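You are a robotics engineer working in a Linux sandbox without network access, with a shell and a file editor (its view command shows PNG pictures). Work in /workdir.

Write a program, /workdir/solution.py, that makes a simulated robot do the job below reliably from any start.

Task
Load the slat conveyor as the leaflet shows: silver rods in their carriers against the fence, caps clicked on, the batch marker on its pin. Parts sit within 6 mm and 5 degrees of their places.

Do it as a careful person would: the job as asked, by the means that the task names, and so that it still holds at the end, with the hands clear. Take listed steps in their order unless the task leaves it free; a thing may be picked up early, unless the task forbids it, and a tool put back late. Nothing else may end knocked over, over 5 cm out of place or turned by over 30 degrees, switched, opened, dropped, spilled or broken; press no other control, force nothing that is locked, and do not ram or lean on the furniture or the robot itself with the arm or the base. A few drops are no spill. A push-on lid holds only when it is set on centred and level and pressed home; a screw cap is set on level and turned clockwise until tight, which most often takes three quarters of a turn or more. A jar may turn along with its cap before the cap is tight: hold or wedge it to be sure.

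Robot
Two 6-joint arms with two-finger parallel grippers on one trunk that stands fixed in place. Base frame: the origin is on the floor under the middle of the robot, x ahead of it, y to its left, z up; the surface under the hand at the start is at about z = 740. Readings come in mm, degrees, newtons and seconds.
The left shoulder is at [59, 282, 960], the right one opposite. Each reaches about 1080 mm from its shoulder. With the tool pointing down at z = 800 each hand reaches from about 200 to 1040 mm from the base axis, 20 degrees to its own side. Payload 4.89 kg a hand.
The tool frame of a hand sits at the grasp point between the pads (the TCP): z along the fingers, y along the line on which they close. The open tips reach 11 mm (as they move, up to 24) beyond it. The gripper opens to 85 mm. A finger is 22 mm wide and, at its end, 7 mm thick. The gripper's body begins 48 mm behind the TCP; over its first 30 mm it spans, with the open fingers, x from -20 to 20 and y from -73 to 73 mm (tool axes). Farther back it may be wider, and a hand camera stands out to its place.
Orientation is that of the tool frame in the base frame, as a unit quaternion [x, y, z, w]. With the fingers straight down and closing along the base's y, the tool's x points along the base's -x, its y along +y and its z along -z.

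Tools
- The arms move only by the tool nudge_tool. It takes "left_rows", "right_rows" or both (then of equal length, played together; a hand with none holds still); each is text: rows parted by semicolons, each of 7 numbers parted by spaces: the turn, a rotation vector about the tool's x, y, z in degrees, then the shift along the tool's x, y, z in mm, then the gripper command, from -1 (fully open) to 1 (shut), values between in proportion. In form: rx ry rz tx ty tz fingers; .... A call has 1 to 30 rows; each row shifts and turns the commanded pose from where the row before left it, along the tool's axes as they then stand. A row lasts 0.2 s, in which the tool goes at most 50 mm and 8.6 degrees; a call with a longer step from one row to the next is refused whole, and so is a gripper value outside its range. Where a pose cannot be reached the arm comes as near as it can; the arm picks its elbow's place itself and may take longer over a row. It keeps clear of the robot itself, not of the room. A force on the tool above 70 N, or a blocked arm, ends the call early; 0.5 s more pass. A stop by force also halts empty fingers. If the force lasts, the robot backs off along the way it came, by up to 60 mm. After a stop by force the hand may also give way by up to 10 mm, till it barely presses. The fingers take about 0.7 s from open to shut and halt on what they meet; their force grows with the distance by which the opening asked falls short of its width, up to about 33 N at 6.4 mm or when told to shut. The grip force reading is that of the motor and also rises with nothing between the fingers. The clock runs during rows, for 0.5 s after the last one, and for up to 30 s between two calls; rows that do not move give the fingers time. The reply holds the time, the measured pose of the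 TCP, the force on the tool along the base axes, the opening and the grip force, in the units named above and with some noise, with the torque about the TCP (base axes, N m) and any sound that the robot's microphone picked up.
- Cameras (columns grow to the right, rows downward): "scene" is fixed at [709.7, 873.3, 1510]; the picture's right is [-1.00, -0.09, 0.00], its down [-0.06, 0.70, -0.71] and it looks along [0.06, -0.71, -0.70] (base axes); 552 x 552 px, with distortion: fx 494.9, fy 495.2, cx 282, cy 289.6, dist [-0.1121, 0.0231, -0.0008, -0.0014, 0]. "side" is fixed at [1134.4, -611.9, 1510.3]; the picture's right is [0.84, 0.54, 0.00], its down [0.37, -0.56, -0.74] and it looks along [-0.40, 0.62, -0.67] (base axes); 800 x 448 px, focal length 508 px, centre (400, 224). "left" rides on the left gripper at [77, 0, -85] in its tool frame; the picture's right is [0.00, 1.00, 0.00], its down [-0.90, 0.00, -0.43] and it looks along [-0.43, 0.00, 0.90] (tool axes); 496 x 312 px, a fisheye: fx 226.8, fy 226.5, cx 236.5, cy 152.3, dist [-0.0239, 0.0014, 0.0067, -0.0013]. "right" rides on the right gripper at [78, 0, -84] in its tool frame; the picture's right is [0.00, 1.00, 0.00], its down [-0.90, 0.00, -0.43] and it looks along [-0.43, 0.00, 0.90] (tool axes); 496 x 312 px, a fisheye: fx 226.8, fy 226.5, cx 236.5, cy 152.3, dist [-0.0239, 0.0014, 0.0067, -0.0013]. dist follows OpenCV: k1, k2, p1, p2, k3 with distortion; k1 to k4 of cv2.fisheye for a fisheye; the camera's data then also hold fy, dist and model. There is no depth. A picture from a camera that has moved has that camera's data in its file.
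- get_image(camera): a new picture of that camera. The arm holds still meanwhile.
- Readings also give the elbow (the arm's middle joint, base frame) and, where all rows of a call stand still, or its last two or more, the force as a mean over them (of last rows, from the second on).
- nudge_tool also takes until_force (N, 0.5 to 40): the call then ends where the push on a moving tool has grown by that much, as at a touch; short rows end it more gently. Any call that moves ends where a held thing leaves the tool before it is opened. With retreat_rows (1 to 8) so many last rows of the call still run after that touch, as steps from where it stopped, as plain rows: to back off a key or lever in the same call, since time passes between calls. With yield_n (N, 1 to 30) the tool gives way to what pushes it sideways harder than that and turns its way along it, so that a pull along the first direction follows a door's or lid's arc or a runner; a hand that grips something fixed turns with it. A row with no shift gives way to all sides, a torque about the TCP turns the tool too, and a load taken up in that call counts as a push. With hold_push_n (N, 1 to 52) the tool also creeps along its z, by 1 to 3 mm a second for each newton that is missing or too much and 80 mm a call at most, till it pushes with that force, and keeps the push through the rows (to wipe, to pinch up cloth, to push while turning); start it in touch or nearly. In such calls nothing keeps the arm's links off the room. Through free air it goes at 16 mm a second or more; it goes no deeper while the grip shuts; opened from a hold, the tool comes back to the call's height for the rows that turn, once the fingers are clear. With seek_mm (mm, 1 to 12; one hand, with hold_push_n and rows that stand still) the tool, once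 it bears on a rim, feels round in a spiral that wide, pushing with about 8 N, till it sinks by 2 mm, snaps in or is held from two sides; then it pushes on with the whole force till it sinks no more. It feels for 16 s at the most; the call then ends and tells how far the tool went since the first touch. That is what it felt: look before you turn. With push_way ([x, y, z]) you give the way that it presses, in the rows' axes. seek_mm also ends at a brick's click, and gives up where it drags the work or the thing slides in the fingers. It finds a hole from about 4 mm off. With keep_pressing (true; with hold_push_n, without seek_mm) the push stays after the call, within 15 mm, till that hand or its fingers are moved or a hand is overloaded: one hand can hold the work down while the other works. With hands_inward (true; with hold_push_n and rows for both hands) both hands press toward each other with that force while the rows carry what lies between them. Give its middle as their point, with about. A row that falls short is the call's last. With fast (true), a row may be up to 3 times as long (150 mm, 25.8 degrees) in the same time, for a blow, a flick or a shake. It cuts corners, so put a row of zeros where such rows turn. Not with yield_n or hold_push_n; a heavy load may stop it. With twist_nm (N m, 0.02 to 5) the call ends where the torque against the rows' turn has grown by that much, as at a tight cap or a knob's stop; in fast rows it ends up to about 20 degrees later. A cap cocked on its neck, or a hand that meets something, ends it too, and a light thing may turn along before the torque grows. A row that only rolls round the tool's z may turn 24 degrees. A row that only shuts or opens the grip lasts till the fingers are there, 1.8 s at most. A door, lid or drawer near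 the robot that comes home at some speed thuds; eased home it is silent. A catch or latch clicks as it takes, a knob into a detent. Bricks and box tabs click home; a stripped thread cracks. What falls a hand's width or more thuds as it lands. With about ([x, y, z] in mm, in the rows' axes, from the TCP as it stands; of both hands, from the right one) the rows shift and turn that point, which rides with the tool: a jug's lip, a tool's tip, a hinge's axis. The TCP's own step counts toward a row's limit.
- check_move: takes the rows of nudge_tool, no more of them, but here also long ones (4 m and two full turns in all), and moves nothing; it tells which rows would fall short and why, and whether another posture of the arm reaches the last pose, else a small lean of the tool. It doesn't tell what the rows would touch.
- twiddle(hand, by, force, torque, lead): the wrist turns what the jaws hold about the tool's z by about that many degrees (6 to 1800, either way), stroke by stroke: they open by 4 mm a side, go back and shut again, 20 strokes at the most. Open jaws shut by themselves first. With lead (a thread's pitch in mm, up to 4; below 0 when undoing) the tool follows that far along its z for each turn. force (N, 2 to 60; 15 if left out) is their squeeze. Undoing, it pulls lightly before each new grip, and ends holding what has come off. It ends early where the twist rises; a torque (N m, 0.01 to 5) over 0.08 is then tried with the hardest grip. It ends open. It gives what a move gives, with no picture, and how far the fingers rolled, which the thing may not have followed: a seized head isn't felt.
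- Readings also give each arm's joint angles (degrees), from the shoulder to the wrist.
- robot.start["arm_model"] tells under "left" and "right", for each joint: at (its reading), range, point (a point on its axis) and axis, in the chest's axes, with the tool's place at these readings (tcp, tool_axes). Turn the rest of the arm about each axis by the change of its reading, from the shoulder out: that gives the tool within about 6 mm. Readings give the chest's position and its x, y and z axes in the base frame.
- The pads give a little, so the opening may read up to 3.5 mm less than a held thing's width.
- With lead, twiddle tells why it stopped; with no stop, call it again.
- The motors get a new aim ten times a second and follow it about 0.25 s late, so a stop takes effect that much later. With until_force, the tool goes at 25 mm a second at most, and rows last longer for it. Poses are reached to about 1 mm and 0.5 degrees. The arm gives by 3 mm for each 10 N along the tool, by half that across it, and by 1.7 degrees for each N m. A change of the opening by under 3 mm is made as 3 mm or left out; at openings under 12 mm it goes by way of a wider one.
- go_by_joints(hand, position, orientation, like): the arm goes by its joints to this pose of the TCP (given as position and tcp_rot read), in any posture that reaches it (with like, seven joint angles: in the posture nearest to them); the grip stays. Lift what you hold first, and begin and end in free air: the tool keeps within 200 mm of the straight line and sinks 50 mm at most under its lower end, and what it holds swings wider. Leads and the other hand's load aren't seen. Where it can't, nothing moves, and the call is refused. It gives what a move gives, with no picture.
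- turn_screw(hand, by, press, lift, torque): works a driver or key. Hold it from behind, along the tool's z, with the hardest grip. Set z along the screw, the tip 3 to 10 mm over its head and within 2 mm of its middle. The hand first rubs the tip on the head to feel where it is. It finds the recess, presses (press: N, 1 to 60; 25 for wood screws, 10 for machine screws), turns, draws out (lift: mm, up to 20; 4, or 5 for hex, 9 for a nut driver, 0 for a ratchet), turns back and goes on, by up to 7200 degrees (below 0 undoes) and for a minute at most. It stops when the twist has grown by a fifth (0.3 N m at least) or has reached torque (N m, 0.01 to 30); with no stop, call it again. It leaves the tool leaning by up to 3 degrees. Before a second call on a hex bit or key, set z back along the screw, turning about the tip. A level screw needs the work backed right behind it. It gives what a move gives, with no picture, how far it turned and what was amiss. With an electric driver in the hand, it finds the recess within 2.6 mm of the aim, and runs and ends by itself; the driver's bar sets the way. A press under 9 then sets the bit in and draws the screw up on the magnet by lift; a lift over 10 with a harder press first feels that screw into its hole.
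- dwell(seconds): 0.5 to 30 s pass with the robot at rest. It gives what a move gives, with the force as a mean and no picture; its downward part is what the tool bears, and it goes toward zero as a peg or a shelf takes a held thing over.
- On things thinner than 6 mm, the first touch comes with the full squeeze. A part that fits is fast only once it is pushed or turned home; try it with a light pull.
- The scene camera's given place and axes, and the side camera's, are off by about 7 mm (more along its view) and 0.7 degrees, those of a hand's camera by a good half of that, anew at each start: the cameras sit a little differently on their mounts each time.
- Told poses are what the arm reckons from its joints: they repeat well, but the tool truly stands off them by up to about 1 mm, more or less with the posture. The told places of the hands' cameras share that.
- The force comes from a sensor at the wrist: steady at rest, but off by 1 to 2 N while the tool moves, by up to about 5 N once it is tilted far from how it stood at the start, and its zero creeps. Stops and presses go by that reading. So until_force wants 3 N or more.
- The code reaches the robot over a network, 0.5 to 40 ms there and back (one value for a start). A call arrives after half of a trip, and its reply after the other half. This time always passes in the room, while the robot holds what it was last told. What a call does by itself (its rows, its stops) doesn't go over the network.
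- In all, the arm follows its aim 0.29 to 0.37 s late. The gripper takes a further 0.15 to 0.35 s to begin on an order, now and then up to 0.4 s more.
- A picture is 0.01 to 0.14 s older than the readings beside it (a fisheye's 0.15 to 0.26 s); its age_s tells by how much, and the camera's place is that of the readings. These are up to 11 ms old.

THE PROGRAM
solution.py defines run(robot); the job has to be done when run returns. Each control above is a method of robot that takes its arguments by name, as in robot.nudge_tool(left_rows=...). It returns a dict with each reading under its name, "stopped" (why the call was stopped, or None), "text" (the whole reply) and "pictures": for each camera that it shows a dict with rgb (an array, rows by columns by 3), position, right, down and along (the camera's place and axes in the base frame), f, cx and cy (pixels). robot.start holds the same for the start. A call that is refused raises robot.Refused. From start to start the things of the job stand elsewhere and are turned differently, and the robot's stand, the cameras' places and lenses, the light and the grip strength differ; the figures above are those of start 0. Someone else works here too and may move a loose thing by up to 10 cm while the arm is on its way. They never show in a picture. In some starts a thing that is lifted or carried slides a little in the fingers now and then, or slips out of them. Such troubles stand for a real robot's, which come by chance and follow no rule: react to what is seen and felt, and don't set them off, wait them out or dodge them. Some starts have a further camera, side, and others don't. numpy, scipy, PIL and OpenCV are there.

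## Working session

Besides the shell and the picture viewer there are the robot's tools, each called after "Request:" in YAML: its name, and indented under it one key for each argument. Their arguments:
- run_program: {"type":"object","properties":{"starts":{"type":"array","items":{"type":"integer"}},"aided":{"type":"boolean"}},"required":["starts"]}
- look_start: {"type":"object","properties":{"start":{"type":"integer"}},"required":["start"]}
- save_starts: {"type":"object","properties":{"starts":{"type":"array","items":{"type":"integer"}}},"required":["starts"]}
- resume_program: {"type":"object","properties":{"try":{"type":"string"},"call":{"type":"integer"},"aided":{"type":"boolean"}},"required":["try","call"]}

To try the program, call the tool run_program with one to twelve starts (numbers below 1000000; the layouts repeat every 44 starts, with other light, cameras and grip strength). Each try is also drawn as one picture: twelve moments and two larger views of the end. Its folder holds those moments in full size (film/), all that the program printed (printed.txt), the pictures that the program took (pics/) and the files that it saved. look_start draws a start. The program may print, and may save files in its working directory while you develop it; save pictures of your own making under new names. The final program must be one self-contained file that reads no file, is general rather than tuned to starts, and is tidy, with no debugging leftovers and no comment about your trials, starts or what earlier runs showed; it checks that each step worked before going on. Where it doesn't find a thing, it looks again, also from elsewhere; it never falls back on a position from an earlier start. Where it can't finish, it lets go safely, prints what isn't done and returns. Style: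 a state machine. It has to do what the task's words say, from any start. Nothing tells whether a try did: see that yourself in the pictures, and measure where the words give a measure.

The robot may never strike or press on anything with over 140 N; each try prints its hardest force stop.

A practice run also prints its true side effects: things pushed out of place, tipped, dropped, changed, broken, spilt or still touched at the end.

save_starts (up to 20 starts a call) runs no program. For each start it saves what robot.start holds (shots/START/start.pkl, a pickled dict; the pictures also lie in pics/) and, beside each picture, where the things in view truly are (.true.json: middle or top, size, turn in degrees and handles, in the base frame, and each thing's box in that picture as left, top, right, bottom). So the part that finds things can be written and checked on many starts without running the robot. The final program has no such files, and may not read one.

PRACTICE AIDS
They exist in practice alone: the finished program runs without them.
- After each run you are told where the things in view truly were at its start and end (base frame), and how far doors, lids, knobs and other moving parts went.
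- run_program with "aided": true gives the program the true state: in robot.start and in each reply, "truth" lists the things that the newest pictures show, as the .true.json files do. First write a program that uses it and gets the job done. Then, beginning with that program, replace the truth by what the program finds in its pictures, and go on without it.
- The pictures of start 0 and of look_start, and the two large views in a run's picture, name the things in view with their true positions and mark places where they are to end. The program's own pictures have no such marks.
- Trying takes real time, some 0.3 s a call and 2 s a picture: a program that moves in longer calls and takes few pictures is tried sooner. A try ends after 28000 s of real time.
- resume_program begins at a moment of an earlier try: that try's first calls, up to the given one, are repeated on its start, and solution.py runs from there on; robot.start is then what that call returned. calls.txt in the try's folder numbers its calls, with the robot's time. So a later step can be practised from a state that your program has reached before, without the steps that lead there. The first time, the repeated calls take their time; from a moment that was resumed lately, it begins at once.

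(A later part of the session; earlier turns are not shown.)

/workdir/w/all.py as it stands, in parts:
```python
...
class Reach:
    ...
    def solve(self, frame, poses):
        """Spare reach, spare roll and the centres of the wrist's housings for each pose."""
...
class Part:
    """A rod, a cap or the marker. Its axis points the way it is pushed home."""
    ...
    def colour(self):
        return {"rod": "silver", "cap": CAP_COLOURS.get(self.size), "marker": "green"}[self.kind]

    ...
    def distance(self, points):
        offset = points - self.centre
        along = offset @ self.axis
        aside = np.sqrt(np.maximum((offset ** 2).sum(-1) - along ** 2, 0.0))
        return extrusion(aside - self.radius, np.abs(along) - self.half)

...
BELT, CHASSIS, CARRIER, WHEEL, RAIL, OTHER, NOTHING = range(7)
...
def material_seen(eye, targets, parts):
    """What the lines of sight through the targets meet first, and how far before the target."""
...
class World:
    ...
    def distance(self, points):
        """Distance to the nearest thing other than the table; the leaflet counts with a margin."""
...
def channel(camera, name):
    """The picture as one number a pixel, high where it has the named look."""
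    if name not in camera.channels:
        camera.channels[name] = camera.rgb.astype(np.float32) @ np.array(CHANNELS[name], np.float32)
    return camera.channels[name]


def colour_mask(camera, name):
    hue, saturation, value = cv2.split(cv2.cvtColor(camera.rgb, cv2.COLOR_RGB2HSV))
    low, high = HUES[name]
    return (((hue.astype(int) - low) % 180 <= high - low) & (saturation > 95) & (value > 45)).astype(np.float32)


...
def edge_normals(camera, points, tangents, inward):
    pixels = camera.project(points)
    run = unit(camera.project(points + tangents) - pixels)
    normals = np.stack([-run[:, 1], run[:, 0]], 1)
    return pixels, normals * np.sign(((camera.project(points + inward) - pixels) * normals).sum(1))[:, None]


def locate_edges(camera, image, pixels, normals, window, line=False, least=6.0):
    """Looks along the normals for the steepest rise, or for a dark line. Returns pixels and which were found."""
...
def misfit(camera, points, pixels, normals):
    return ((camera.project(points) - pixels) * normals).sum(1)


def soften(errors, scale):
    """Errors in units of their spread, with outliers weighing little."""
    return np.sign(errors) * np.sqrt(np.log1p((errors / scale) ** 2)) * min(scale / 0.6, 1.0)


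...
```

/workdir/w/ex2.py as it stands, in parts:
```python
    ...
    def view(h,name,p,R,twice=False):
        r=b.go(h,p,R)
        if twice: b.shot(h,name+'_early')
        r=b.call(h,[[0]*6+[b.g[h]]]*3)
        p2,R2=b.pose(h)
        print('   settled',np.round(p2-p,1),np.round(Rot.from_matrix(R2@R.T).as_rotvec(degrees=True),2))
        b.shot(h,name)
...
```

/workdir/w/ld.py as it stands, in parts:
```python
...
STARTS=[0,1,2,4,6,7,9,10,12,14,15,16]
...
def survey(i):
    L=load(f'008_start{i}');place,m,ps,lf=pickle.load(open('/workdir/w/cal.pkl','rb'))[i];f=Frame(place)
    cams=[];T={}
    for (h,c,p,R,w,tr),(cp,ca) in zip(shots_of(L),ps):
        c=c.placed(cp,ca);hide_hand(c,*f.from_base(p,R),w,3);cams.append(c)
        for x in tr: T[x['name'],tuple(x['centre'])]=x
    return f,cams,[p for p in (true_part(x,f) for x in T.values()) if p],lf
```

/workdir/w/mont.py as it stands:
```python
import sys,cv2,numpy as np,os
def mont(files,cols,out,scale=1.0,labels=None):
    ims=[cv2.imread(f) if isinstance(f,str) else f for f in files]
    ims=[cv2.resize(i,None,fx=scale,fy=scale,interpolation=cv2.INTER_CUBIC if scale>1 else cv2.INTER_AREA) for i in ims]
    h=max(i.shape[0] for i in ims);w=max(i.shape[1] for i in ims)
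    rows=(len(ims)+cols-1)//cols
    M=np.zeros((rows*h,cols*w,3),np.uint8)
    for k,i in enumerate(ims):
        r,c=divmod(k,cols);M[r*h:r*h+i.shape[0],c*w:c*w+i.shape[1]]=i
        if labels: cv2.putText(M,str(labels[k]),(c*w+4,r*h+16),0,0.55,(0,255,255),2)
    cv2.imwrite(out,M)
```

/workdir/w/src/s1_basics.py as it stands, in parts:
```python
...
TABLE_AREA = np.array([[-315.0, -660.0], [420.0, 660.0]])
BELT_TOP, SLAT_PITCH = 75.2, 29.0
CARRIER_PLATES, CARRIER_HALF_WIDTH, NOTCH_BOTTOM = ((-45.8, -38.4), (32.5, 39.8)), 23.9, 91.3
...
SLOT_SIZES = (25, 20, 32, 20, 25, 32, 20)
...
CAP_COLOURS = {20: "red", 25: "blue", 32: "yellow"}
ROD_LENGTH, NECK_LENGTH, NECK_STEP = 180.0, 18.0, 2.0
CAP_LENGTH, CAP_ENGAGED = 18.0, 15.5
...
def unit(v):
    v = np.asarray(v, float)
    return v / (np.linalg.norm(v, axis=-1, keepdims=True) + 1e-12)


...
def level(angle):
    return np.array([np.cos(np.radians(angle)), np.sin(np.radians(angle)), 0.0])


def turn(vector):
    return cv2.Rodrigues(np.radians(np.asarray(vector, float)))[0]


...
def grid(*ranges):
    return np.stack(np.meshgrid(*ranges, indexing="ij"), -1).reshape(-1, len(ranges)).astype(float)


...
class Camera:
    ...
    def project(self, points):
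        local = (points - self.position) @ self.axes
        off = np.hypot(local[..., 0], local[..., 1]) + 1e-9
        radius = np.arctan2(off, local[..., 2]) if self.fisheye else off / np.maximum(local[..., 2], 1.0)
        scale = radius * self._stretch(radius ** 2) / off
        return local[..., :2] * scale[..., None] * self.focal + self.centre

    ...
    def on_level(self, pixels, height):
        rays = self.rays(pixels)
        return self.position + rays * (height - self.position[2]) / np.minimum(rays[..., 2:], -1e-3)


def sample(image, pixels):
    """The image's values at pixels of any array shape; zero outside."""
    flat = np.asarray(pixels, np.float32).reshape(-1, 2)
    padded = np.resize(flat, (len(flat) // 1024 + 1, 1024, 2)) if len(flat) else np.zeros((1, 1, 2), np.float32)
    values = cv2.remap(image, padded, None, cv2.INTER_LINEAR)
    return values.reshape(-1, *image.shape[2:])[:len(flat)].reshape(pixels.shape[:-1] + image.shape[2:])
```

View /workdir/w/m1.png

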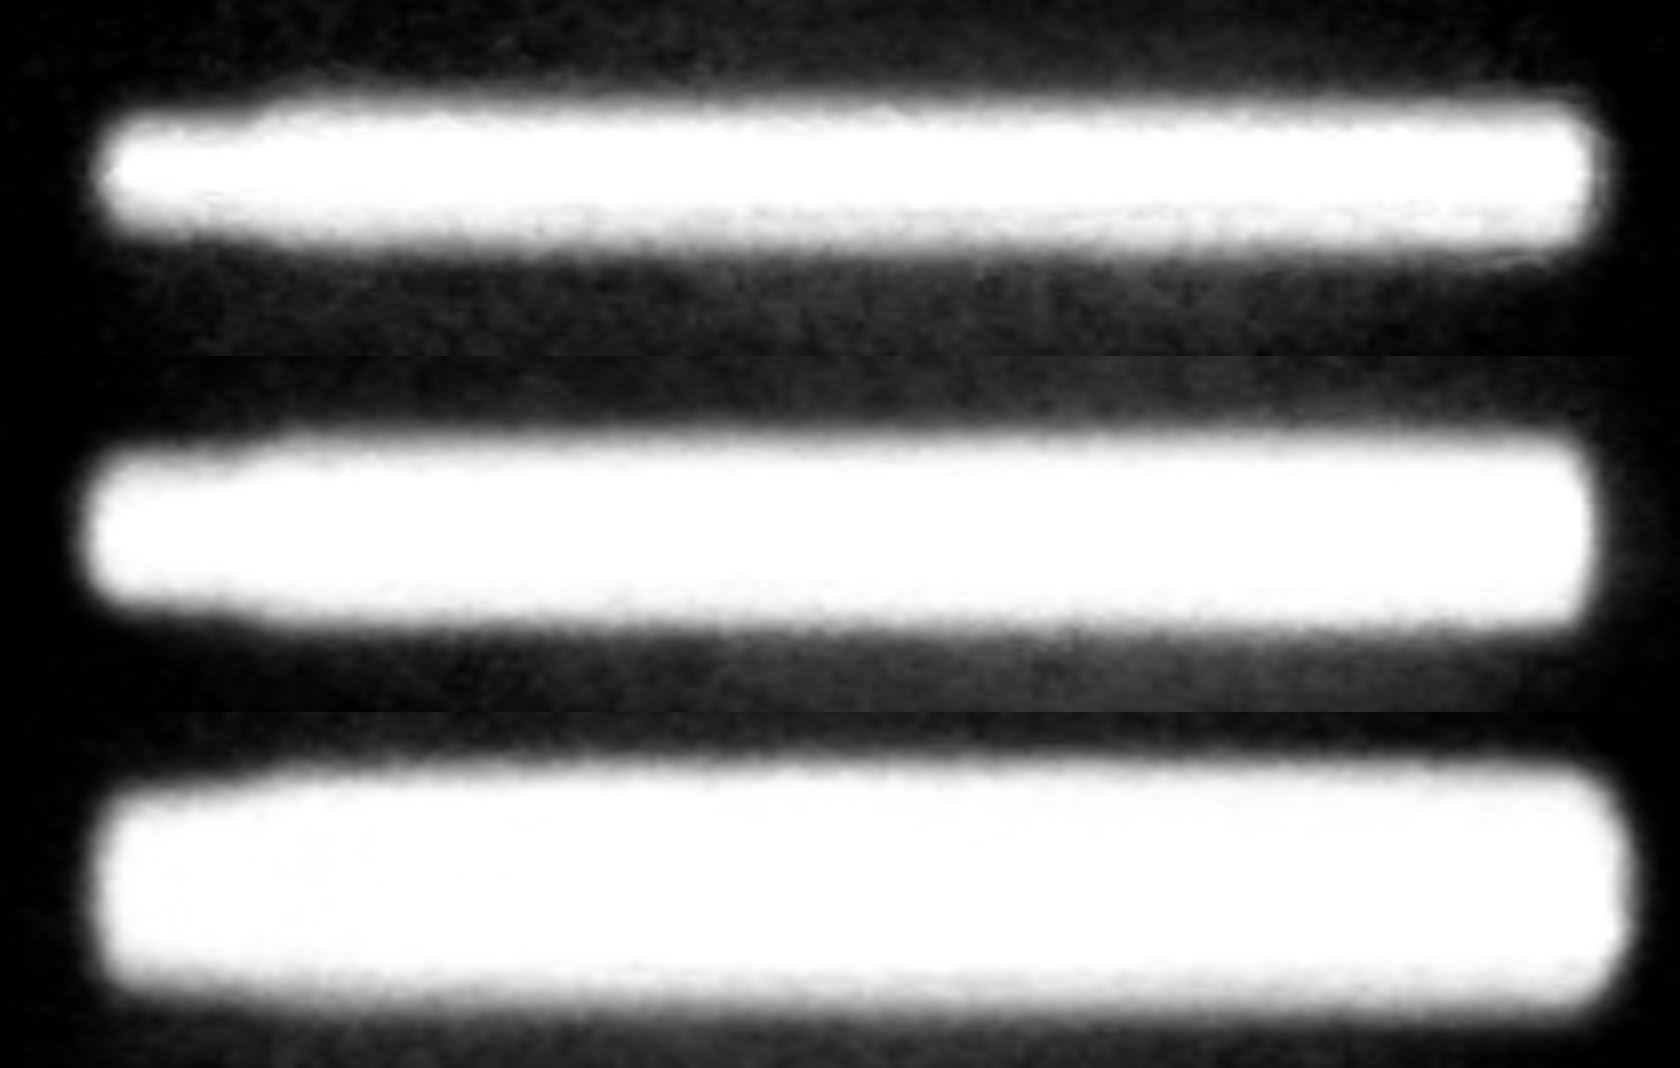

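```bash
cd /workdir/w && sed -i 's/ROD_LENGTH, NECK_LENGTH, NECK_STEP = 180.0, 18.0, 2.0/ROD_LENGTH, NECK_LENGTH, NECK_STEP = 180.0, 17.0, 1.8/' src/s1_basics.py && cat > src/s5_parts.py <<'E'


# ---------------------------------------------------------------- seeing the parts

def over_conveyor(eye, points):
    """Whether the lines of sight to the points pass through the conveyor's bounding box."""
    with np.errstate(divide="ignore", invalid="ignore"):
        near, far = ((np.array(corner) - eye) / (points - eye) for corner in ((-70, -272, 0), (66, 272, 118)))
    return np.minimum(near, far).max(-1) < np.minimum(np.maximum(near, far).min(-1), 1.1)


def silveriness(camera):
    """About 100 on bare metal and 0 on the table, which is greener than the rods and never as bright."""
    rgb = camera.rgb.astype(np.float32) + 4.0
    tint, light = np.log((0.7 * rgb[..., 0] + 0.3 * rgb[..., 2]) / rgb[..., 1]), np.log(rgb.mean(2))
    pixels = grid(np.arange(2, rgb.shape[1], 4), np.arange(2, rgb.shape[0], 4))
    spots = camera.on_level(pixels, 0.0)
    table = (sample(camera.usable, pixels) > 0.99) & ~over_conveyor(camera.position, spots) & (spots[:, 0] < 120)
    table &= ((spots[:, :2] > TABLE_AREA[0] + 30) & (spots[:, :2] < TABLE_AREA[1] - 30)).all(1)
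    if table.sum() < 200:
        return np.zeros_like(tint)
    pixels = pixels[table]
    tints, lights = sample(tint, pixels), sample(light, pixels)
    columns, rows = np.meshgrid(np.arange(rgb.shape[1]), np.arange(rgb.shape[0]))
    u, v = ((np.stack([columns, rows], -1) - camera.centre) / camera.focal).transpose(2, 0, 1)
    terms = np.stack([1 + 0 * u, u, v, u * u + v * v], -1).astype(np.float32)
    basis, plain = sample(terms, pixels), np.abs(tints - np.percentile(tints, 35)) < 0.04
    for _ in range(3):
        weights = np.linalg.solve(basis[plain].T @ basis[plain] + np.diag([1e-3, 5, 5, 5]), basis[plain].T @ tints[plain])
        plain = np.abs(tints - basis @ weights) < 0.025
    glare = np.clip((light - np.percentile(lights[plain], 90) - 0.05) / 0.2, 0, 1)
    return 100 * np.clip(np.maximum((tint - terms @ weights) / 0.085, glare), -0.4, 1.25).astype(np.float32)


def likeness(camera, colour):
    """The picture as one number a pixel: about 100 on a part of this colour, whatever its shading."""
    key = "like " + colour
    if key not in camera.channels:
        camera.channels[key] = (silveriness(camera) if colour == "silver" else
                                150 * channel(camera, colour) / (camera.rgb.max(2).astype(np.float32) + 25.0))
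    return camera.channels[key]


def outline(part, eye):
    """Points on the part's silhouette, with their tangents and the way into the part."""
    profile = part.profile
    runs = np.diff(profile, axis=0)
    normals = unit(runs[:, ::-1] * (-1, 1))
    offset = eye - part.centre
    along, toward = offset @ part.axis, offset - (offset @ part.axis) * part.axis
    away, toward = np.linalg.norm(toward), unit(toward + 1e-6 * part.radial(np.array(0.0)))
    aside = np.cross(part.axis, toward)
    points, tangents, inward = [], [], []
    for (station, radius), run, normal in zip(profile, runs, normals):
        cosine = (radius - normal[0] * (along - station) / max(normal[1], 1e-6)) / max(away, 1e-6)
        if run[0] > 0 and abs(cosine) < 1:
            shares = np.linspace(3.0, run[0] - 3.0, int(run[0] / 4) + 1)[:, None] / run[0]
            for side in (-1, 1):
                radial = cosine * toward + side * np.sqrt(1 - cosine ** 2) * aside
                points.append((station + shares * run[0]) * part.axis + (radius + shares * run[1]) * radial)
                tangents.append(0 * shares + unit(run[0] * part.axis + run[1] * radial))
                inward.append(0 * shares - radial)
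    angles = np.radians(np.arange(0, 360, 10))[:, None]
    ring = np.cos(angles) * toward + np.sin(angles) * aside
    for (station, radius), first, second in zip(profile[1:-1], normals, normals[1:]):
        if part.kind != "rod" or abs(station) == part.half:
            rim = station * part.axis + radius * ring
            faces = [normal[0] * part.axis + normal[1] * ring for normal in (first, second)]
            edge = np.prod([((offset - rim) * face).sum(1) for face in faces], axis=0) < 0
            points.append(rim[edge])
            tangents.append(np.cross(part.axis, ring[edge]))
            inward.append(-(faces[0] + faces[1])[edge])
    return part.centre + np.vstack(points), np.vstack(tangents), np.vstack(inward)


def clear_outline(part, camera, others):
    """The outline without what is hidden. A rod shows only where the table lies behind it."""
    points, tangents, inward = outline(part, camera.position)
    keep = sample(camera.usable, camera.project(points)) > 0.99
    if keep.any():
        material, early = material_seen(camera.position, (points - 2.5 * unit(inward))[keep], others)
        keep[keep] = (material == NOTHING) | ((early < -1.0) & (part.kind != "rod") & (material != WHEEL)
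                                              & ((material != RAIL) | (part.colour != "yellow")))
    return points[keep], tangents[keep], inward[keep]


@dataclass
class Fit:
    part: Part
    quality: float = 0.0
    count: int = 0
    growth: float = 0.0
    stations: np.ndarray = None
    bulges: np.ndarray = None


def fit_part(part, cameras, others, shifts, turns, windows=(6.0, 3.0, 2.0), growth=0.5):
    """Moves a part until its outline matches the pictures. Shifts and turns are its freedoms, by their spreads."""
    shifts, turns = np.reshape(shifts, (-1, 3)), np.reshape(turns, (-1, 3))
    others = [other for other in others if np.linalg.norm(other.centre - part.centre) < 260]

    def placed(values):
        rotation = turn(values[len(shifts):-1] @ turns)
        return replace(part, centre=part.centre + values[:len(shifts)] @ shifts, axis=rotation @ part.axis), rotation

    def errors(values):
        moved, rotation = placed(values)
        return np.concatenate([misfit(camera, moved.centre + (local + values[-1] * growth * outward) @ rotation.T,
                                      pixels, normals) for camera, local, outward, pixels, normals in matches])

    values = np.zeros(len(shifts) + len(turns) + 1)
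    for window in windows:
        (moved, rotation), matches, count = placed(values), [], 0
        for camera in cameras:
            points, tangents, inward = clear_outline(moved, camera, others)
            if len(points) >= 8:
                outward = -unit(inward)
                scale = camera.focal[0] / np.linalg.norm(moved.centre - camera.position)
                pixels, normals = edge_normals(camera, points + values[-1] * growth * outward, tangents, inward)
                pixels, found = locate_edges(camera, likeness(camera, part.colour), pixels, normals,
                                             max(window * scale, 1.5), least=7.0)
                matches.append((camera, (points - moved.centre)[found] @ rotation, outward[found] @ rotation,
                                pixels[found], normals[found]))
                count += len(points)
        if sum(len(match[1]) for match in matches) < 8:
            return Fit(part, count=count)
        values = least_squares(lambda v: np.r_[soften(errors(v), max(window / 3, 0.7)), v], values, max_nfev=10).x
    error = errors(values)
    local, outward = (np.vstack([match[i] for match in matches]) for i in (1, 2))
    pixel = np.concatenate([np.full(len(match[1]), np.linalg.norm(moved.centre - match[0].position) / match[0].focal[0])
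                            for match in matches])
    flank = np.abs(outward @ part.axis) < 0.1
    return Fit(placed(values)[0], (np.abs(error) < 1.0).sum() / count, count, values[-1] * growth,
               (local @ part.axis)[flank], (error * pixel)[flank])


def seeing(cameras, point, most=4):
    """The nearest cameras that have the point in view."""
    able = [camera for camera in cameras if sample(camera.usable, camera.project(point[None]))[0] > 0.5]
    return sorted(able, key=lambda camera: np.linalg.norm(camera.position - point))[:most]


def fit_resting(part, cameras, others, reach=5.0, windows=(6.0, 3.0, 2.0), growth=0.5):
    """Fits a part that lies or stands at a known height."""
    turns = [Z * min(20.0, 60.0 * reach / part.half)] if abs(part.axis[2]) < 0.9 else []
    return fit_part(part, cameras, others, np.diag([reach, reach, 0.4]), turns, windows, growth)


def neck_evidence(fit, part):
    """How much slimmer the rod's back end is than its front end, in mm, for a fit without a neck."""
    def step(side):
        depth = part.half - side * fit.stations
        tip, shank = fit.bulges[depth < 14.5], fit.bulges[(depth > 21) & (depth < 48)]
        return np.median(tip) - np.median(shank) if min(len(tip), len(shank)) >= 3 else np.nan

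    back, front = step(-1), step(1)
    return np.nan_to_num(np.nan_to_num(back, nan=NECK_STEP / 2) - np.nan_to_num(front, nan=NECK_STEP / 2))


class PlainRod(Part):
    """A rod whose necked end is not yet known."""

    @property
    def profile(self):
        return np.array([(-self.half, 0.0), (-self.half, self.radius), (self.half, self.radius), (self.half, 0.0)])


def rod_candidates(cameras, cell=3.0):
    """Middles and axes of long silver streaks on the table, best first."""
    xs, ys = (np.arange(low, high, cell) for low, high in TABLE_AREA.T)
    spots = grid(xs, ys, [12.0])
    total, weight = np.zeros(len(spots)), np.zeros(len(spots))
    for camera in cameras:
        pixels = camera.project(spots)
        trust = (sample(camera.usable, pixels) > 0.99) & ~over_conveyor(camera.position, spots)
        trust = trust * (300.0 / np.linalg.norm(spots - camera.position, axis=1)) ** 4
        total += trust * np.clip(sample(likeness(camera, "silver"), pixels) / 100, 0, 1)
        weight += trust
    silver = np.where(weight > 0.05, total / (weight + 1e-9), 0.4).reshape(len(xs), len(ys)).astype(np.float32)
    offsets = grid(np.arange(-36, 37), np.arange(-36, 37)) * cell
    angles, scores = np.arange(0.0, 180.0, 3.0), []
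    for angle in angles:
        along, across = np.abs(offsets @ level(angle)[:2]), np.abs(offsets @ level(angle + 90)[:2])
        core = (along < 88) & (across < 8)
        flanks = (along < 88) & (across > 17) & (across < 26)
        tips = (along > 94) & (along < 105) & (across < 8)
        kernel = core / core.sum() - 0.8 * flanks / flanks.sum() - 0.2 * tips / tips.sum()
        scores.append(cv2.filter2D(silver, -1, kernel.reshape(73, 73).astype(np.float32), borderType=cv2.BORDER_REPLICATE))
    best, way = np.max(scores, 0).ravel(), angles[np.argmax(scores, 0).ravel()]
    found = []
    while best.max() > 0.3 and len(found) < 14:
        at = best.argmax()
        found.append(PlainRod("rod", 25, spots[at], level(way[at])))
        best[found[-1].distance(spots) < 8.0] = 0.0
    return found


def find_rods(cameras, others):
    """The rods that lie on the table. A rod's doubt tells how unsure it is which end is which."""
    rods = []
    for rough in rod_candidates(cameras):
        views = list({id(camera): camera for end in (-70, 0, 70)
                      for camera in seeing(cameras, rough.centre + end * rough.axis, 3)}.values())
        fit = fit_part(rough, views, others, np.diag([8.0, 8.0, 3.0]), [Z * 4.0], (8.0, 4.0), growth=4.0)
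        size = min(set(SLOT_SIZES), key=lambda size: abs(size - rough.size - 2 * fit.growth))
        plain = replace(fit.part, size=size, centre=np.r_[fit.part.centre[:2], size / 2])
        fit = fit_resting(plain, views, others, windows=(4.0, 3.5))
        if fit.quality > 0.4 and fit.count > 60 and all(rod.distance(fit.part.centre) > 3 for rod in rods):
            evidence = neck_evidence(fit, fit.part)
            rods.append(Part("rod", size, fit.part.centre, fit.part.axis * (1 if evidence > 0 else -1),
                             doubt=1.0 - abs(evidence) / NECK_STEP))
            rods[-1].dbg = (fit.quality, fit.count, fit.growth, evidence)
    return rods


def colour_candidates(part, cameras):
    """Places at which several pictures agree on a patch of the part's colour."""
    masks = [colour_mask(camera, part.colour) * camera.usable for camera in cameras]
    rest = min(part.half, part.radius)
    heights = [rest, part.half, BELT_TOP + rest, NOTCH_BOTTOM + 2 * rest]
    spots = []
    for camera, mask in zip(cameras, masks):
        _, _, stats, middles = cv2.connectedComponentsWithStats(mask.astype(np.uint8))
        for area, middle in zip(stats[1:, cv2.CC_STAT_AREA], middles[1:]):
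            for height in heights if area > 25 else []:
                spot = camera.on_level(middle, height)
                full = 4 * part.radius * part.half * (camera.focal[0] / np.linalg.norm(spot - camera.position)) ** 2
                on_table = (spot[:2] > TABLE_AREA[0] - 15).all() and (spot[:2] < TABLE_AREA[1]).all()
                if 0.2 < area / full < 2.6 and on_table and (height < BELT_TOP or -135 < spot[0] < 66):
                    spots.append(spot)
    if not spots:
        return []
    spots, votes = np.array(spots), 0.0
    for camera, mask in zip(cameras, masks):
        pixels = camera.project(spots)
        open_view = (sample(camera.usable, pixels) > 0.99) & (material_seen(camera.position, spots, [])[1] < 5.0)
        votes = votes + open_view * (2 * sample(cv2.GaussianBlur(mask, (0, 0), 2.0), pixels) - 1)
    found = []
    for at in np.argsort(-votes + spots[:, 2] / 200):
        if votes[at] > 0.5 and all(np.linalg.norm(spots[at] - spot) > 1.6 * part.radius for spot in found):
            found.append(spots[at])
    return found


def find_coloured(model, cameras, others):
    """The caps of one colour, or the marker, standing or lying."""
    parts = []
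    for spot in colour_candidates(model, cameras):
        if any(other.colour == model.colour and other.distance(spot) < 8 for other in others + parts):
            continue
        views, floor = seeing(cameras, spot), 0.0 if spot[2] < BELT_TOP else BELT_TOP
        standing = replace(model, centre=np.r_[spot[:2], floor + model.half], axis=-Z)
        fits = [fit_resting(standing, views, others)]
        if fits[0].quality < 0.8:
            fits += [fit_resting(replace(model, centre=np.r_[spot[:2], floor + model.radius], axis=level(angle)),
                                 views, others) for angle in range(0, 180 if model.kind == "cap" else 360, 30)]
        fit = max(fits, key=lambda fit: fit.quality)
        if fit.quality > 0.5:
            parts.append(fit.part)
            parts[-1].dbg = (fit.quality, fit.count, fit.growth, len(fits))
    return parts
E
cat > p1.py <<'E'
from ld import *
E=[];EC=[]
for i in STARTS:
    f,cams,T,lf=survey(i);t=time.time()
    cams=[c for k,c in enumerate(cams)]
    rods=find_rods(cams,[]);t1=time.time()
    col=[]
    for m in (Part('cap',20,X,Z),Part('cap',25,X,Z),Part('cap',32,X,Z),Part('marker',28,X,Z)): col+=find_coloured(m,cams,rods+col)
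    print('start',i,len(rods),len(col),'t %.1f %.1f'%(t1-t,time.time()-t1))
    for p in rods+col:
        q=min([x for x in T if x.kind==p.kind],key=lambda x:np.linalg.norm(x.centre-p.centre));d=p.centre-q.centre
        ang=np.degrees(np.arccos(np.clip(p.axis@q.axis,-1,1)))
        if p.kind=='rod':
            row=[d@q.axis,d@np.cross(Z,q.axis),ang,*p.dbg[:3],abs(p.dbg[3])*np.sign(p.axis@q.axis)];E.append(row)
        else: row=[*d[:2],ang,*p.dbg];EC.append(row)
        if p.size!=q.size or np.abs(row[:3]).max()>2 or row[3]<(.6 if p.kind=='rod' else .8) or (p.kind=='rod' and row[-1]<.9): print('  ',p.name,q.name,p.centre,np.array(row))
for A in(np.array(E),np.array(EC)): print(np.percentile(A,[0,5,50,95,100],axis=0))
E
python p1.py
```

```text
start 0 8 8 t 4.7 3.6
   20 mm rod 20 mm rod [-192.35  252.46   11.23] [  1.32   1.38 179.79   0.77 538.    -0.57  -1.67]
   20 mm rod 20 mm rod [-196.98  472.48   10.7 ] [  1.4    1.06 179.78   0.81 382.    -0.51  -1.36]
   25 mm rod 25 mm rod [-187.02 -334.88   13.91] [  0.73  -0.03 179.82   0.78 499.    -0.35  -1.38]
   25 mm rod 25 mm rod [-153.26  372.52   13.17] [  1.7    0.47 179.86   0.73 424.    -0.36  -0.75]
   32 mm rod 32 mm rod [-145.39 -394.34   16.65] [  1.71  -0.53 179.78   0.74 380.    -0.54  -1.42]
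   20 mm rod 20 mm rod [-120.81 -274.71   11.38] [  0.87  -1.05 179.25   0.83 430.    -0.43  -1.06]
   32 mm rod 32 mm rod [-172.97  310.88   17.7 ] [ -0.04  -1.65 179.99   0.72 506.    -0.41  -1.13]
   20 mm rod 20 mm rod [-91.58 244.17  10.71] [102.43   1.73 179.87   0.49 279.    -0.34  -1.11]
start 1 9 8 t 4.3 5.4
   20 mm rod 20 mm rod [-203.64 -265.32   11.71] [  0.06   1.4  179.95   0.76 492.    -0.82  -1.34]
   25 mm rod 25 mm rod [-171.67 -363.41   13.98] [  0.68  -0.52 179.53   0.77 417.    -0.82  -2.03]
   20 mm rod 20 mm rod [-137.94  451.41   11.5 ] [  0.51  -1.48 179.59   0.75 408.    -0.57  -0.95]
   25 mm rod 25 mm rod [-126.54  367.89   13.86] [ -0.35  -0.99 179.94   0.76 433.    -0.64  -1.27]
   20 mm rod 20 mm rod [-170.56  245.04   11.52] [  1.08  -0.86 179.96   0.71 424.    -0.45  -1.94]
   25 mm rod 32 mm rod [-150.85 -450.51   13.94] [  0.2    1.49   0.     0.46 382.     1.25   0.12]
   32 mm rod 32 mm rod [-212.81  297.03   17.42] [  1.33   1.02 179.86   0.61 478.    -0.47  -1.74]
   20 mm rod 25 mm rod [212.03 314.89   9.63] [ 322.05 -117.16  173.54    0.43  329.      0.08   -0.17]
   20 mm rod 20 mm rod [-300.8  -244.85   11.25] [ 99.36   1.72   0.33   0.43 416.    -0.56   2.8 ]
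start 2 9 8 t 4.4 5.6
   20 mm rod 20 mm rod [-196.05  470.27   10.9 ] [  1.83  -1.18 179.43   0.8  380.    -0.4   -1.52]
   20 mm rod 20 mm rod [-183.75  234.19   11.32] [  2.08   0.04 179.9    0.75 546.    -0.62  -1.73]
   20 mm rod 20 mm rod [-154.22 -249.11   11.47] [  0.79   0.19 179.92   0.78 505.    -0.43  -0.6 ]
   25 mm rod 25 mm rod [-140.38  371.76   13.16] [  1.46  -0.74 179.96   0.8  372.    -0.31  -2.61]
   25 mm rod 25 mm rod [-136.53 -328.45   13.76] [  0.92   0.29 179.87   0.7  426.    -0.08  -1.26]
   32 mm rod 32 mm rod [-139.53 -388.81   16.64] [  1.18  -0.82 179.33   0.72 380.    -0.33  -0.84]
   32 mm rod 32 mm rod [-124.23  300.03   17.54] [ -0.62   0.32 179.73   0.68 555.    -0.3   -1.85]
   25 mm rod 32 mm rod [214.67  59.11  12.34] [-317.05  270.08  103.75    0.46  255.      0.71   -0.5 ]
   20 mm rod 25 mm rod [ 238.51 -272.63   10.31] [373.83  68.91   7.     0.53 243.    -0.53   0.33]
   yellow cap yellow cap [-183.4   140.57    9.72] [  0.37   0.31   0.     0.77 184.     0.62   7.  ]
start 4 9 8 t 4.2 9.9
   20 mm rod 20 mm rod [-134.93 -283.43   11.95] [  0.86   0.93 179.4    0.76 390.    -0.7   -2.48]
   25 mm rod 25 mm rod [-154.08 -336.18   14.04] [  0.97   0.27 179.96   0.74 426.    -0.38  -1.88]
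   20 mm rod 20 mm rod [-169.48  442.22   11.23] [  0.77  -1.04 179.65   0.83 378.    -0.53  -1.44]
   20 mm rod 20 mm rod [-182.52  250.14   11.63] [  0.41  -0.32 179.7    0.73 440.    -0.44  -1.74]
   25 mm rod 25 mm rod [-187.08  353.52   13.17] [  0.73  -1.98 179.73   0.68 410.    -0.41  -1.87]
   32 mm rod 32 mm rod [ -81.49 -440.31   17.15] [  1.08  -0.77 179.47   0.69 402.    -0.82  -1.67]
   32 mm rod 32 mm rod [-205.05  298.72   17.53] [  0.17   0.73 179.71   0.63 505.    -0.31  -0.96]
   25 mm rod 20 mm rod [ 241.59 -167.58   12.39] [-369.05 -134.53  100.87    0.52  249.     -0.37   -1.25]
   25 mm rod 20 mm rod [228.98 -71.11  12.41] [-351.39 -230.21   78.63    0.4   252.      0.28    0.57]
   red cap blue cap [258.79  -0.44  10.95] [373.76 -16.88  90.     0.52  67.     0.11   7.  ]
   yellow cap yellow cap [-158.43 -213.05    9.98] [ -0.43  -0.5    0.     0.8  184.     0.23   7.  ]
start 6 9 9 t 4.3 6.1
   20 mm rod 20 mm rod [-168.07  475.92   11.26] [  0.66   1.15 179.91   0.83 380.    -0.48  -1.67]
   20 mm rod 20 mm rod [-203.83 -256.31   11.07] [  0.41  -0.44 179.74   0.69 541.    -0.43  -1.52]
   25 mm rod 25 mm rod [-183.68  383.66   13.23] [  0.58   0.35 179.76   0.72 410.    -0.47  -1.89]
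   20 mm rod 20 mm rod [-149.91  227.4    11.29] [  0.87   1.55 179.92   0.73 494.    -0.52  -3.03]
   25 mm rod 25 mm rod [ -95.42 -337.49   14.12] [  0.95   0.38 179.96   0.65 467.    -0.31  -2.02]
   32 mm rod 32 mm rod [-155.57  320.     17.58] [  1.25  -0.82 179.66   0.73 540.    -0.64  -1.58]
   32 mm rod 32 mm rod [-106.16 -409.85   16.83] [  1.8   -0.74 179.8    0.61 380.    -0.7   -0.66]
   25 mm rod 20 mm rod [204.3   88.26  12.45] [381.42  -1.33  72.25   0.44 238.     0.52   0.02]
   32 mm rod 25 mm rod [ 242.34 -238.63   15.71] [324.11 139.73   1.83   0.41 215.     0.05   1.59]
   red cap yellow cap [237.38   6.22  10.95] [380.71 -10.04  90.     0.52  69.    -0.98   7.  ]
start 7 7 8 t 4.5 4.1
   20 mm rod 20 mm rod [-135.63 -242.2    10.5 ] [  0.18  -0.64 179.74   0.72 427.    -0.48  -1.56]
   20 mm rod 20 mm rod [-53.03 503.75  11.25] [  0.1    0.8  179.59   0.75 434.    -0.16  -2.32]
   25 mm rod 25 mm rod [ -77.1  -329.65   13.91] [  1.7    0.21 179.46   0.69 432.    -0.59  -2.21]
   20 mm rod 25 mm rod [-110.59  362.28   11.18] [  1.     0.11 179.49   0.51 444.     1.63  -1.95]
   20 mm rod 20 mm rod [-181.92  250.59   11.89] [  1.7    1.43 179.49   0.69 537.    -0.54  -1.87]
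   32 mm rod 32 mm rod [-153.7  -410.18   16.78] [ -0.1   -0.66 180.     0.76 344.    -0.83  -2.08]
   32 mm rod 32 mm rod [-127.95  296.81   17.63] [  0.37   0.31 179.7    0.52 545.    -0.07  -0.88]
start 9 8 9 t 4.3 6.9
   20 mm rod 25 mm rod [-203.96  375.31   11.24] [ -1.08  -1.09 179.99   0.63 382.     1.26  -0.89]
   20 mm rod 20 mm rod [-168.04 -259.91   10.96] [  0.13   0.13 179.93   0.71 503.    -0.87  -1.59]
   20 mm rod 20 mm rod [-83.85 471.32  11.09] [ -1.03   1.01 179.92   0.81 415.    -0.91  -1.99]
   20 mm rod 20 mm rod [-176.38  235.94   11.7 ] [ -0.14  -0.27 179.5    0.75 433.    -0.66  -1.54]
   20 mm rod 25 mm rod [-141.27 -345.83   11.2 ] [  0.89   0.1  179.72   0.57 420.     1.49  -1.29]
   25 mm rod 32 mm rod [ -88.46 -434.82   13.99] [ -0.13  -0.23 178.97   0.42 438.     1.53  -0.04]
   32 mm rod 32 mm rod [-158.29  293.06   17.35] [  2.23   0.13 179.95   0.62 520.    -0.62  -1.33]
   20 mm rod 32 mm rod [ 235.29 -339.73    9.45] [-328.3    78.22  144.84    0.46  268.      0.26   -0.41]
   yellow cap yellow cap [-225.27   23.29    9.63] [ -0.32  -0.08   0.     0.58 157.     0.52   7.  ]
   yellow cap yellow cap [  53.32 -218.26   92.18] [230.76 -91.47  90.     0.52  25.    -0.27   7.  ]
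start 10 11 8 t 4.3 4.0
   20 mm rod 20 mm rod [-208.82  225.63   11.31] [  1.13   0.56 179.94   0.78 436.    -0.77  -1.57]
   20 mm rod 20 mm rod [-76.22 458.34  11.5 ] [ -0.43   0.45 179.74   0.79 448.    -0.58  -1.35]
   25 mm rod 25 mm rod [-143.32 -347.45   13.81] [  1.05  -0.54 179.63   0.78 433.    -0.75  -1.28]
   25 mm rod 25 mm rod [-98.62 390.92  13.77] [  0.18  -0.04 179.72   0.73 453.    -0.61  -1.9 ]
   20 mm rod 20 mm rod [-159.84 -209.61   11.57] [  0.81   0.17 179.56   0.79 392.    -1.01  -1.43]
   25 mm rod 32 mm rod [-148.58 -470.13   13.96] [  0.1    0.11 179.79   0.44 411.     1.57  -0.9 ]
   32 mm rod 32 mm rod [-167.47  306.6    17.51] [  0.68  -0.49 179.17   0.72 529.    -0.81  -1.8 ]
   20 mm rod 20 mm rod [202.27 -42.58  10.15] [-388.98   84.37  138.22    0.52  201.      0.59   -0.8 ]
   20 mm rod 20 mm rod [220.57  49.99  10.  ] [-459.26   21.4    42.15    0.46  268.      0.45    0.37]
   25 mm rod 25 mm rod [248.68 194.49  12.44] [ 351.01 -190.08   80.42    0.51  244.      0.57    0.9 ]
   20 mm rod 32 mm rod [160.3  106.53  10.01] [-351.88  151.72   98.08    0.46  104.      0.03   -0.94]
start 12 8 8 t 4.4 6.9
   20 mm rod 20 mm rod [-200.71 -266.18   11.63] [  0.02   0.97 179.47   0.78 511.    -0.48  -1.26]
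   20 mm rod 20 mm rod [-207.57  471.52   10.97] [  0.33  -1.27 179.61   0.75 360.    -0.73  -2.57]
   20 mm rod 20 mm rod [-165.42  175.71   10.84] [  1.31  -0.34 179.6    0.73 503.    -0.16  -2.39]
   25 mm rod 25 mm rod [-162.92 -322.5    14.2 ] [  0.74  -0.19 179.7    0.76 531.    -0.55  -1.42]
   25 mm rod 25 mm rod [-172.11  375.45   13.01] [  0.35  -1.26 179.85   0.66 412.    -0.84  -1.45]
   25 mm rod 32 mm rod [-160.61 -436.73   14.01] [  0.52   1.36 179.94   0.46 432.     1.75  -0.9 ]
   25 mm rod 32 mm rod [-114.93  300.14   14.39] [  0.21   2.51   1.34   0.54 445.     2.11   1.07]
   25 mm rod 25 mm rod [ 212.14 -245.67   12.44] [374.25  83.83  81.78   0.46 197.     0.05   0.49]
start 14 10 9 t 4.6 5.8
   20 mm rod 20 mm rod [-182.4  -281.01   11.63] [  0.84  -0.25 179.5    0.72 497.    -0.93  -2.04]
   20 mm rod 20 mm rod [-210.36  249.62   11.29] [  0.43   0.89 179.68   0.75 526.    -0.64  -0.87]
   25 mm rod 25 mm rod [-155.21  380.81   13.32] [  0.65   0.07 179.32   0.7  410.    -0.45  -1.88]
   20 mm rod 20 mm rod [-79.91 474.4   11.18] [  0.02   0.59 179.45   0.79 426.    -0.46  -1.51]
   25 mm rod 25 mm rod [ -80.3  -375.6    13.71] [  0.32  -0.32 179.9    0.72 456.    -0.68  -1.79]
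   25 mm rod 32 mm rod [ -69.78 -483.25   13.67] [  1.33   0.09 179.94   0.46 430.     1.53  -1.59]
   32 mm rod 32 mm rod [-174.84  315.12   17.29] [  1.04  -0.24 179.8    0.69 498.    -0.55  -0.97]
   25 mm rod 32 mm rod [212.06 108.24  12.39] [-408.11  158.15   94.79    0.41  230.      0.52   -0.13]
   20 mm rod 25 mm rod [ 229.81 -230.74    9.82] [246.49 237.5    6.81   0.48 176.     0.38   0.92]
   20 mm rod 32 mm rod [-110.48  248.6    10.88] [-70.91  57.98   6.21   0.46 313.    -0.17   1.3 ]
   yellow cap blue cap [  56.5  -215.08   92.21] [251.08   4.17  90.     0.56  25.     0.18   7.  ]
start 15 7 9 t 4.4 4.4
   20 mm rod 20 mm rod [-187.02  230.9    11.4 ] [  0.56  -0.97 179.85   0.81 560.    -0.82  -2.12]
   20 mm rod 20 mm rod [-51.78 510.15  11.23] [  0.14  -0.34 179.84   0.86 432.    -0.63  -1.81]
   20 mm rod 25 mm rod [-149.69  381.65   11.41] [  0.38  -2.14 179.5    0.66 416.     1.39  -1.92]
   20 mm rod 20 mm rod [-151.84 -285.93   11.66] [  0.72   1.77 179.89   0.77 533.    -0.58  -2.24]
   25 mm rod 25 mm rod [-163.06 -337.91   14.07] [  1.01  -0.75 179.45   0.8  533.    -0.51  -2.39]
   32 mm rod 32 mm rod [ -78.16 -444.99   17.14] [  0.71   1.41 179.76   0.75 423.    -0.78  -1.51]
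   32 mm rod 32 mm rod [-163.67  308.19   17.41] [  1.23   0.73 179.89   0.72 511.    -0.72  -1.37]
   red cap yellow cap [217.19  60.01  10.95] [360.35  44.25  90.     0.55  92.    -0.95   7.  ]
start 16 10 9 t 4.3 6.2
   20 mm rod 20 mm rod [-201.9   449.29   10.87] [  1.2    0.07 179.69   0.85 436.    -0.74  -1.65]
   20 mm rod 20 mm rod [-151.34 -264.77   11.16] [  1.31  -0.39 179.24   0.75 533.    -0.67  -1.15]
   25 mm rod 25 mm rod [-134.5  -361.82   13.55] [  0.75  -0.25 179.74   0.72 405.    -0.55  -1.49]
   20 mm rod 20 mm rod [-178.52  246.83   11.62] [  0.49   1.11 179.85   0.74 538.    -0.62  -1.25]
   25 mm rod 25 mm rod [-165.03  367.38   13.36] [  0.91  -0.37 179.6    0.69 416.    -0.69  -2.06]
   25 mm rod 32 mm rod [ -94.8  -453.98   13.89] [  0.69  -0.32 179.53   0.42 429.     1.94  -0.24]
   32 mm rod 32 mm rod [-152.54  306.01   17.56] [  1.59  -0.11 179.36   0.69 532.    -0.55  -1.66]
   20 mm rod 32 mm rod [208.59 282.91   9.7 ] [-359.65  -21.27    6.03    0.43  331.     -0.27    1.33]
   20 mm rod 20 mm rod [ -52.72 -272.97   10.76] [-97.62  -2.57   1.87   0.47 285.    -0.75   0.94]
   20 mm rod 32 mm rod [-84.87 249.55  11.03] [-72.47  47.67   8.43   0.55 292.    -0.2    1.19]
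   red cap blue cap [222.29 232.29  10.97] [382.3  126.58  90.     1.    46.    -0.     7.  ]
   yellow cap yellow cap [-222.13    9.8     9.83] [ -0.1    0.08   0.     0.71 129.     0.57   7.  ]
[[-459.26 -230.21    0.      0.4   104.     -1.01   -3.03]
 [-351.78   -2.48    6.06    0.43  231.6    -0.83   -2.38]
 [   0.72    0.09  179.68    0.72  426.     -0.47   -1.42]
 [ 306.94   84.26  179.96    0.81  539.6     1.53    1.04]
 [ 381.42  270.08  180.      0.86  560.      2.11    2.8 ]]
[[ -1.3  -91.47   0.     0.52  25.    -0.98   1.  ]
 [ -0.98  -1.29   0.     0.58  92.    -0.4    1.  ]
 [ -0.08   0.08   0.     0.99 184.     0.16   1.  ]
 [230.76   1.07  90.     1.   233.     0.8    7.  ]
 [382.3  126.58  90.     1.   280.     0.9    7.  ]]
```

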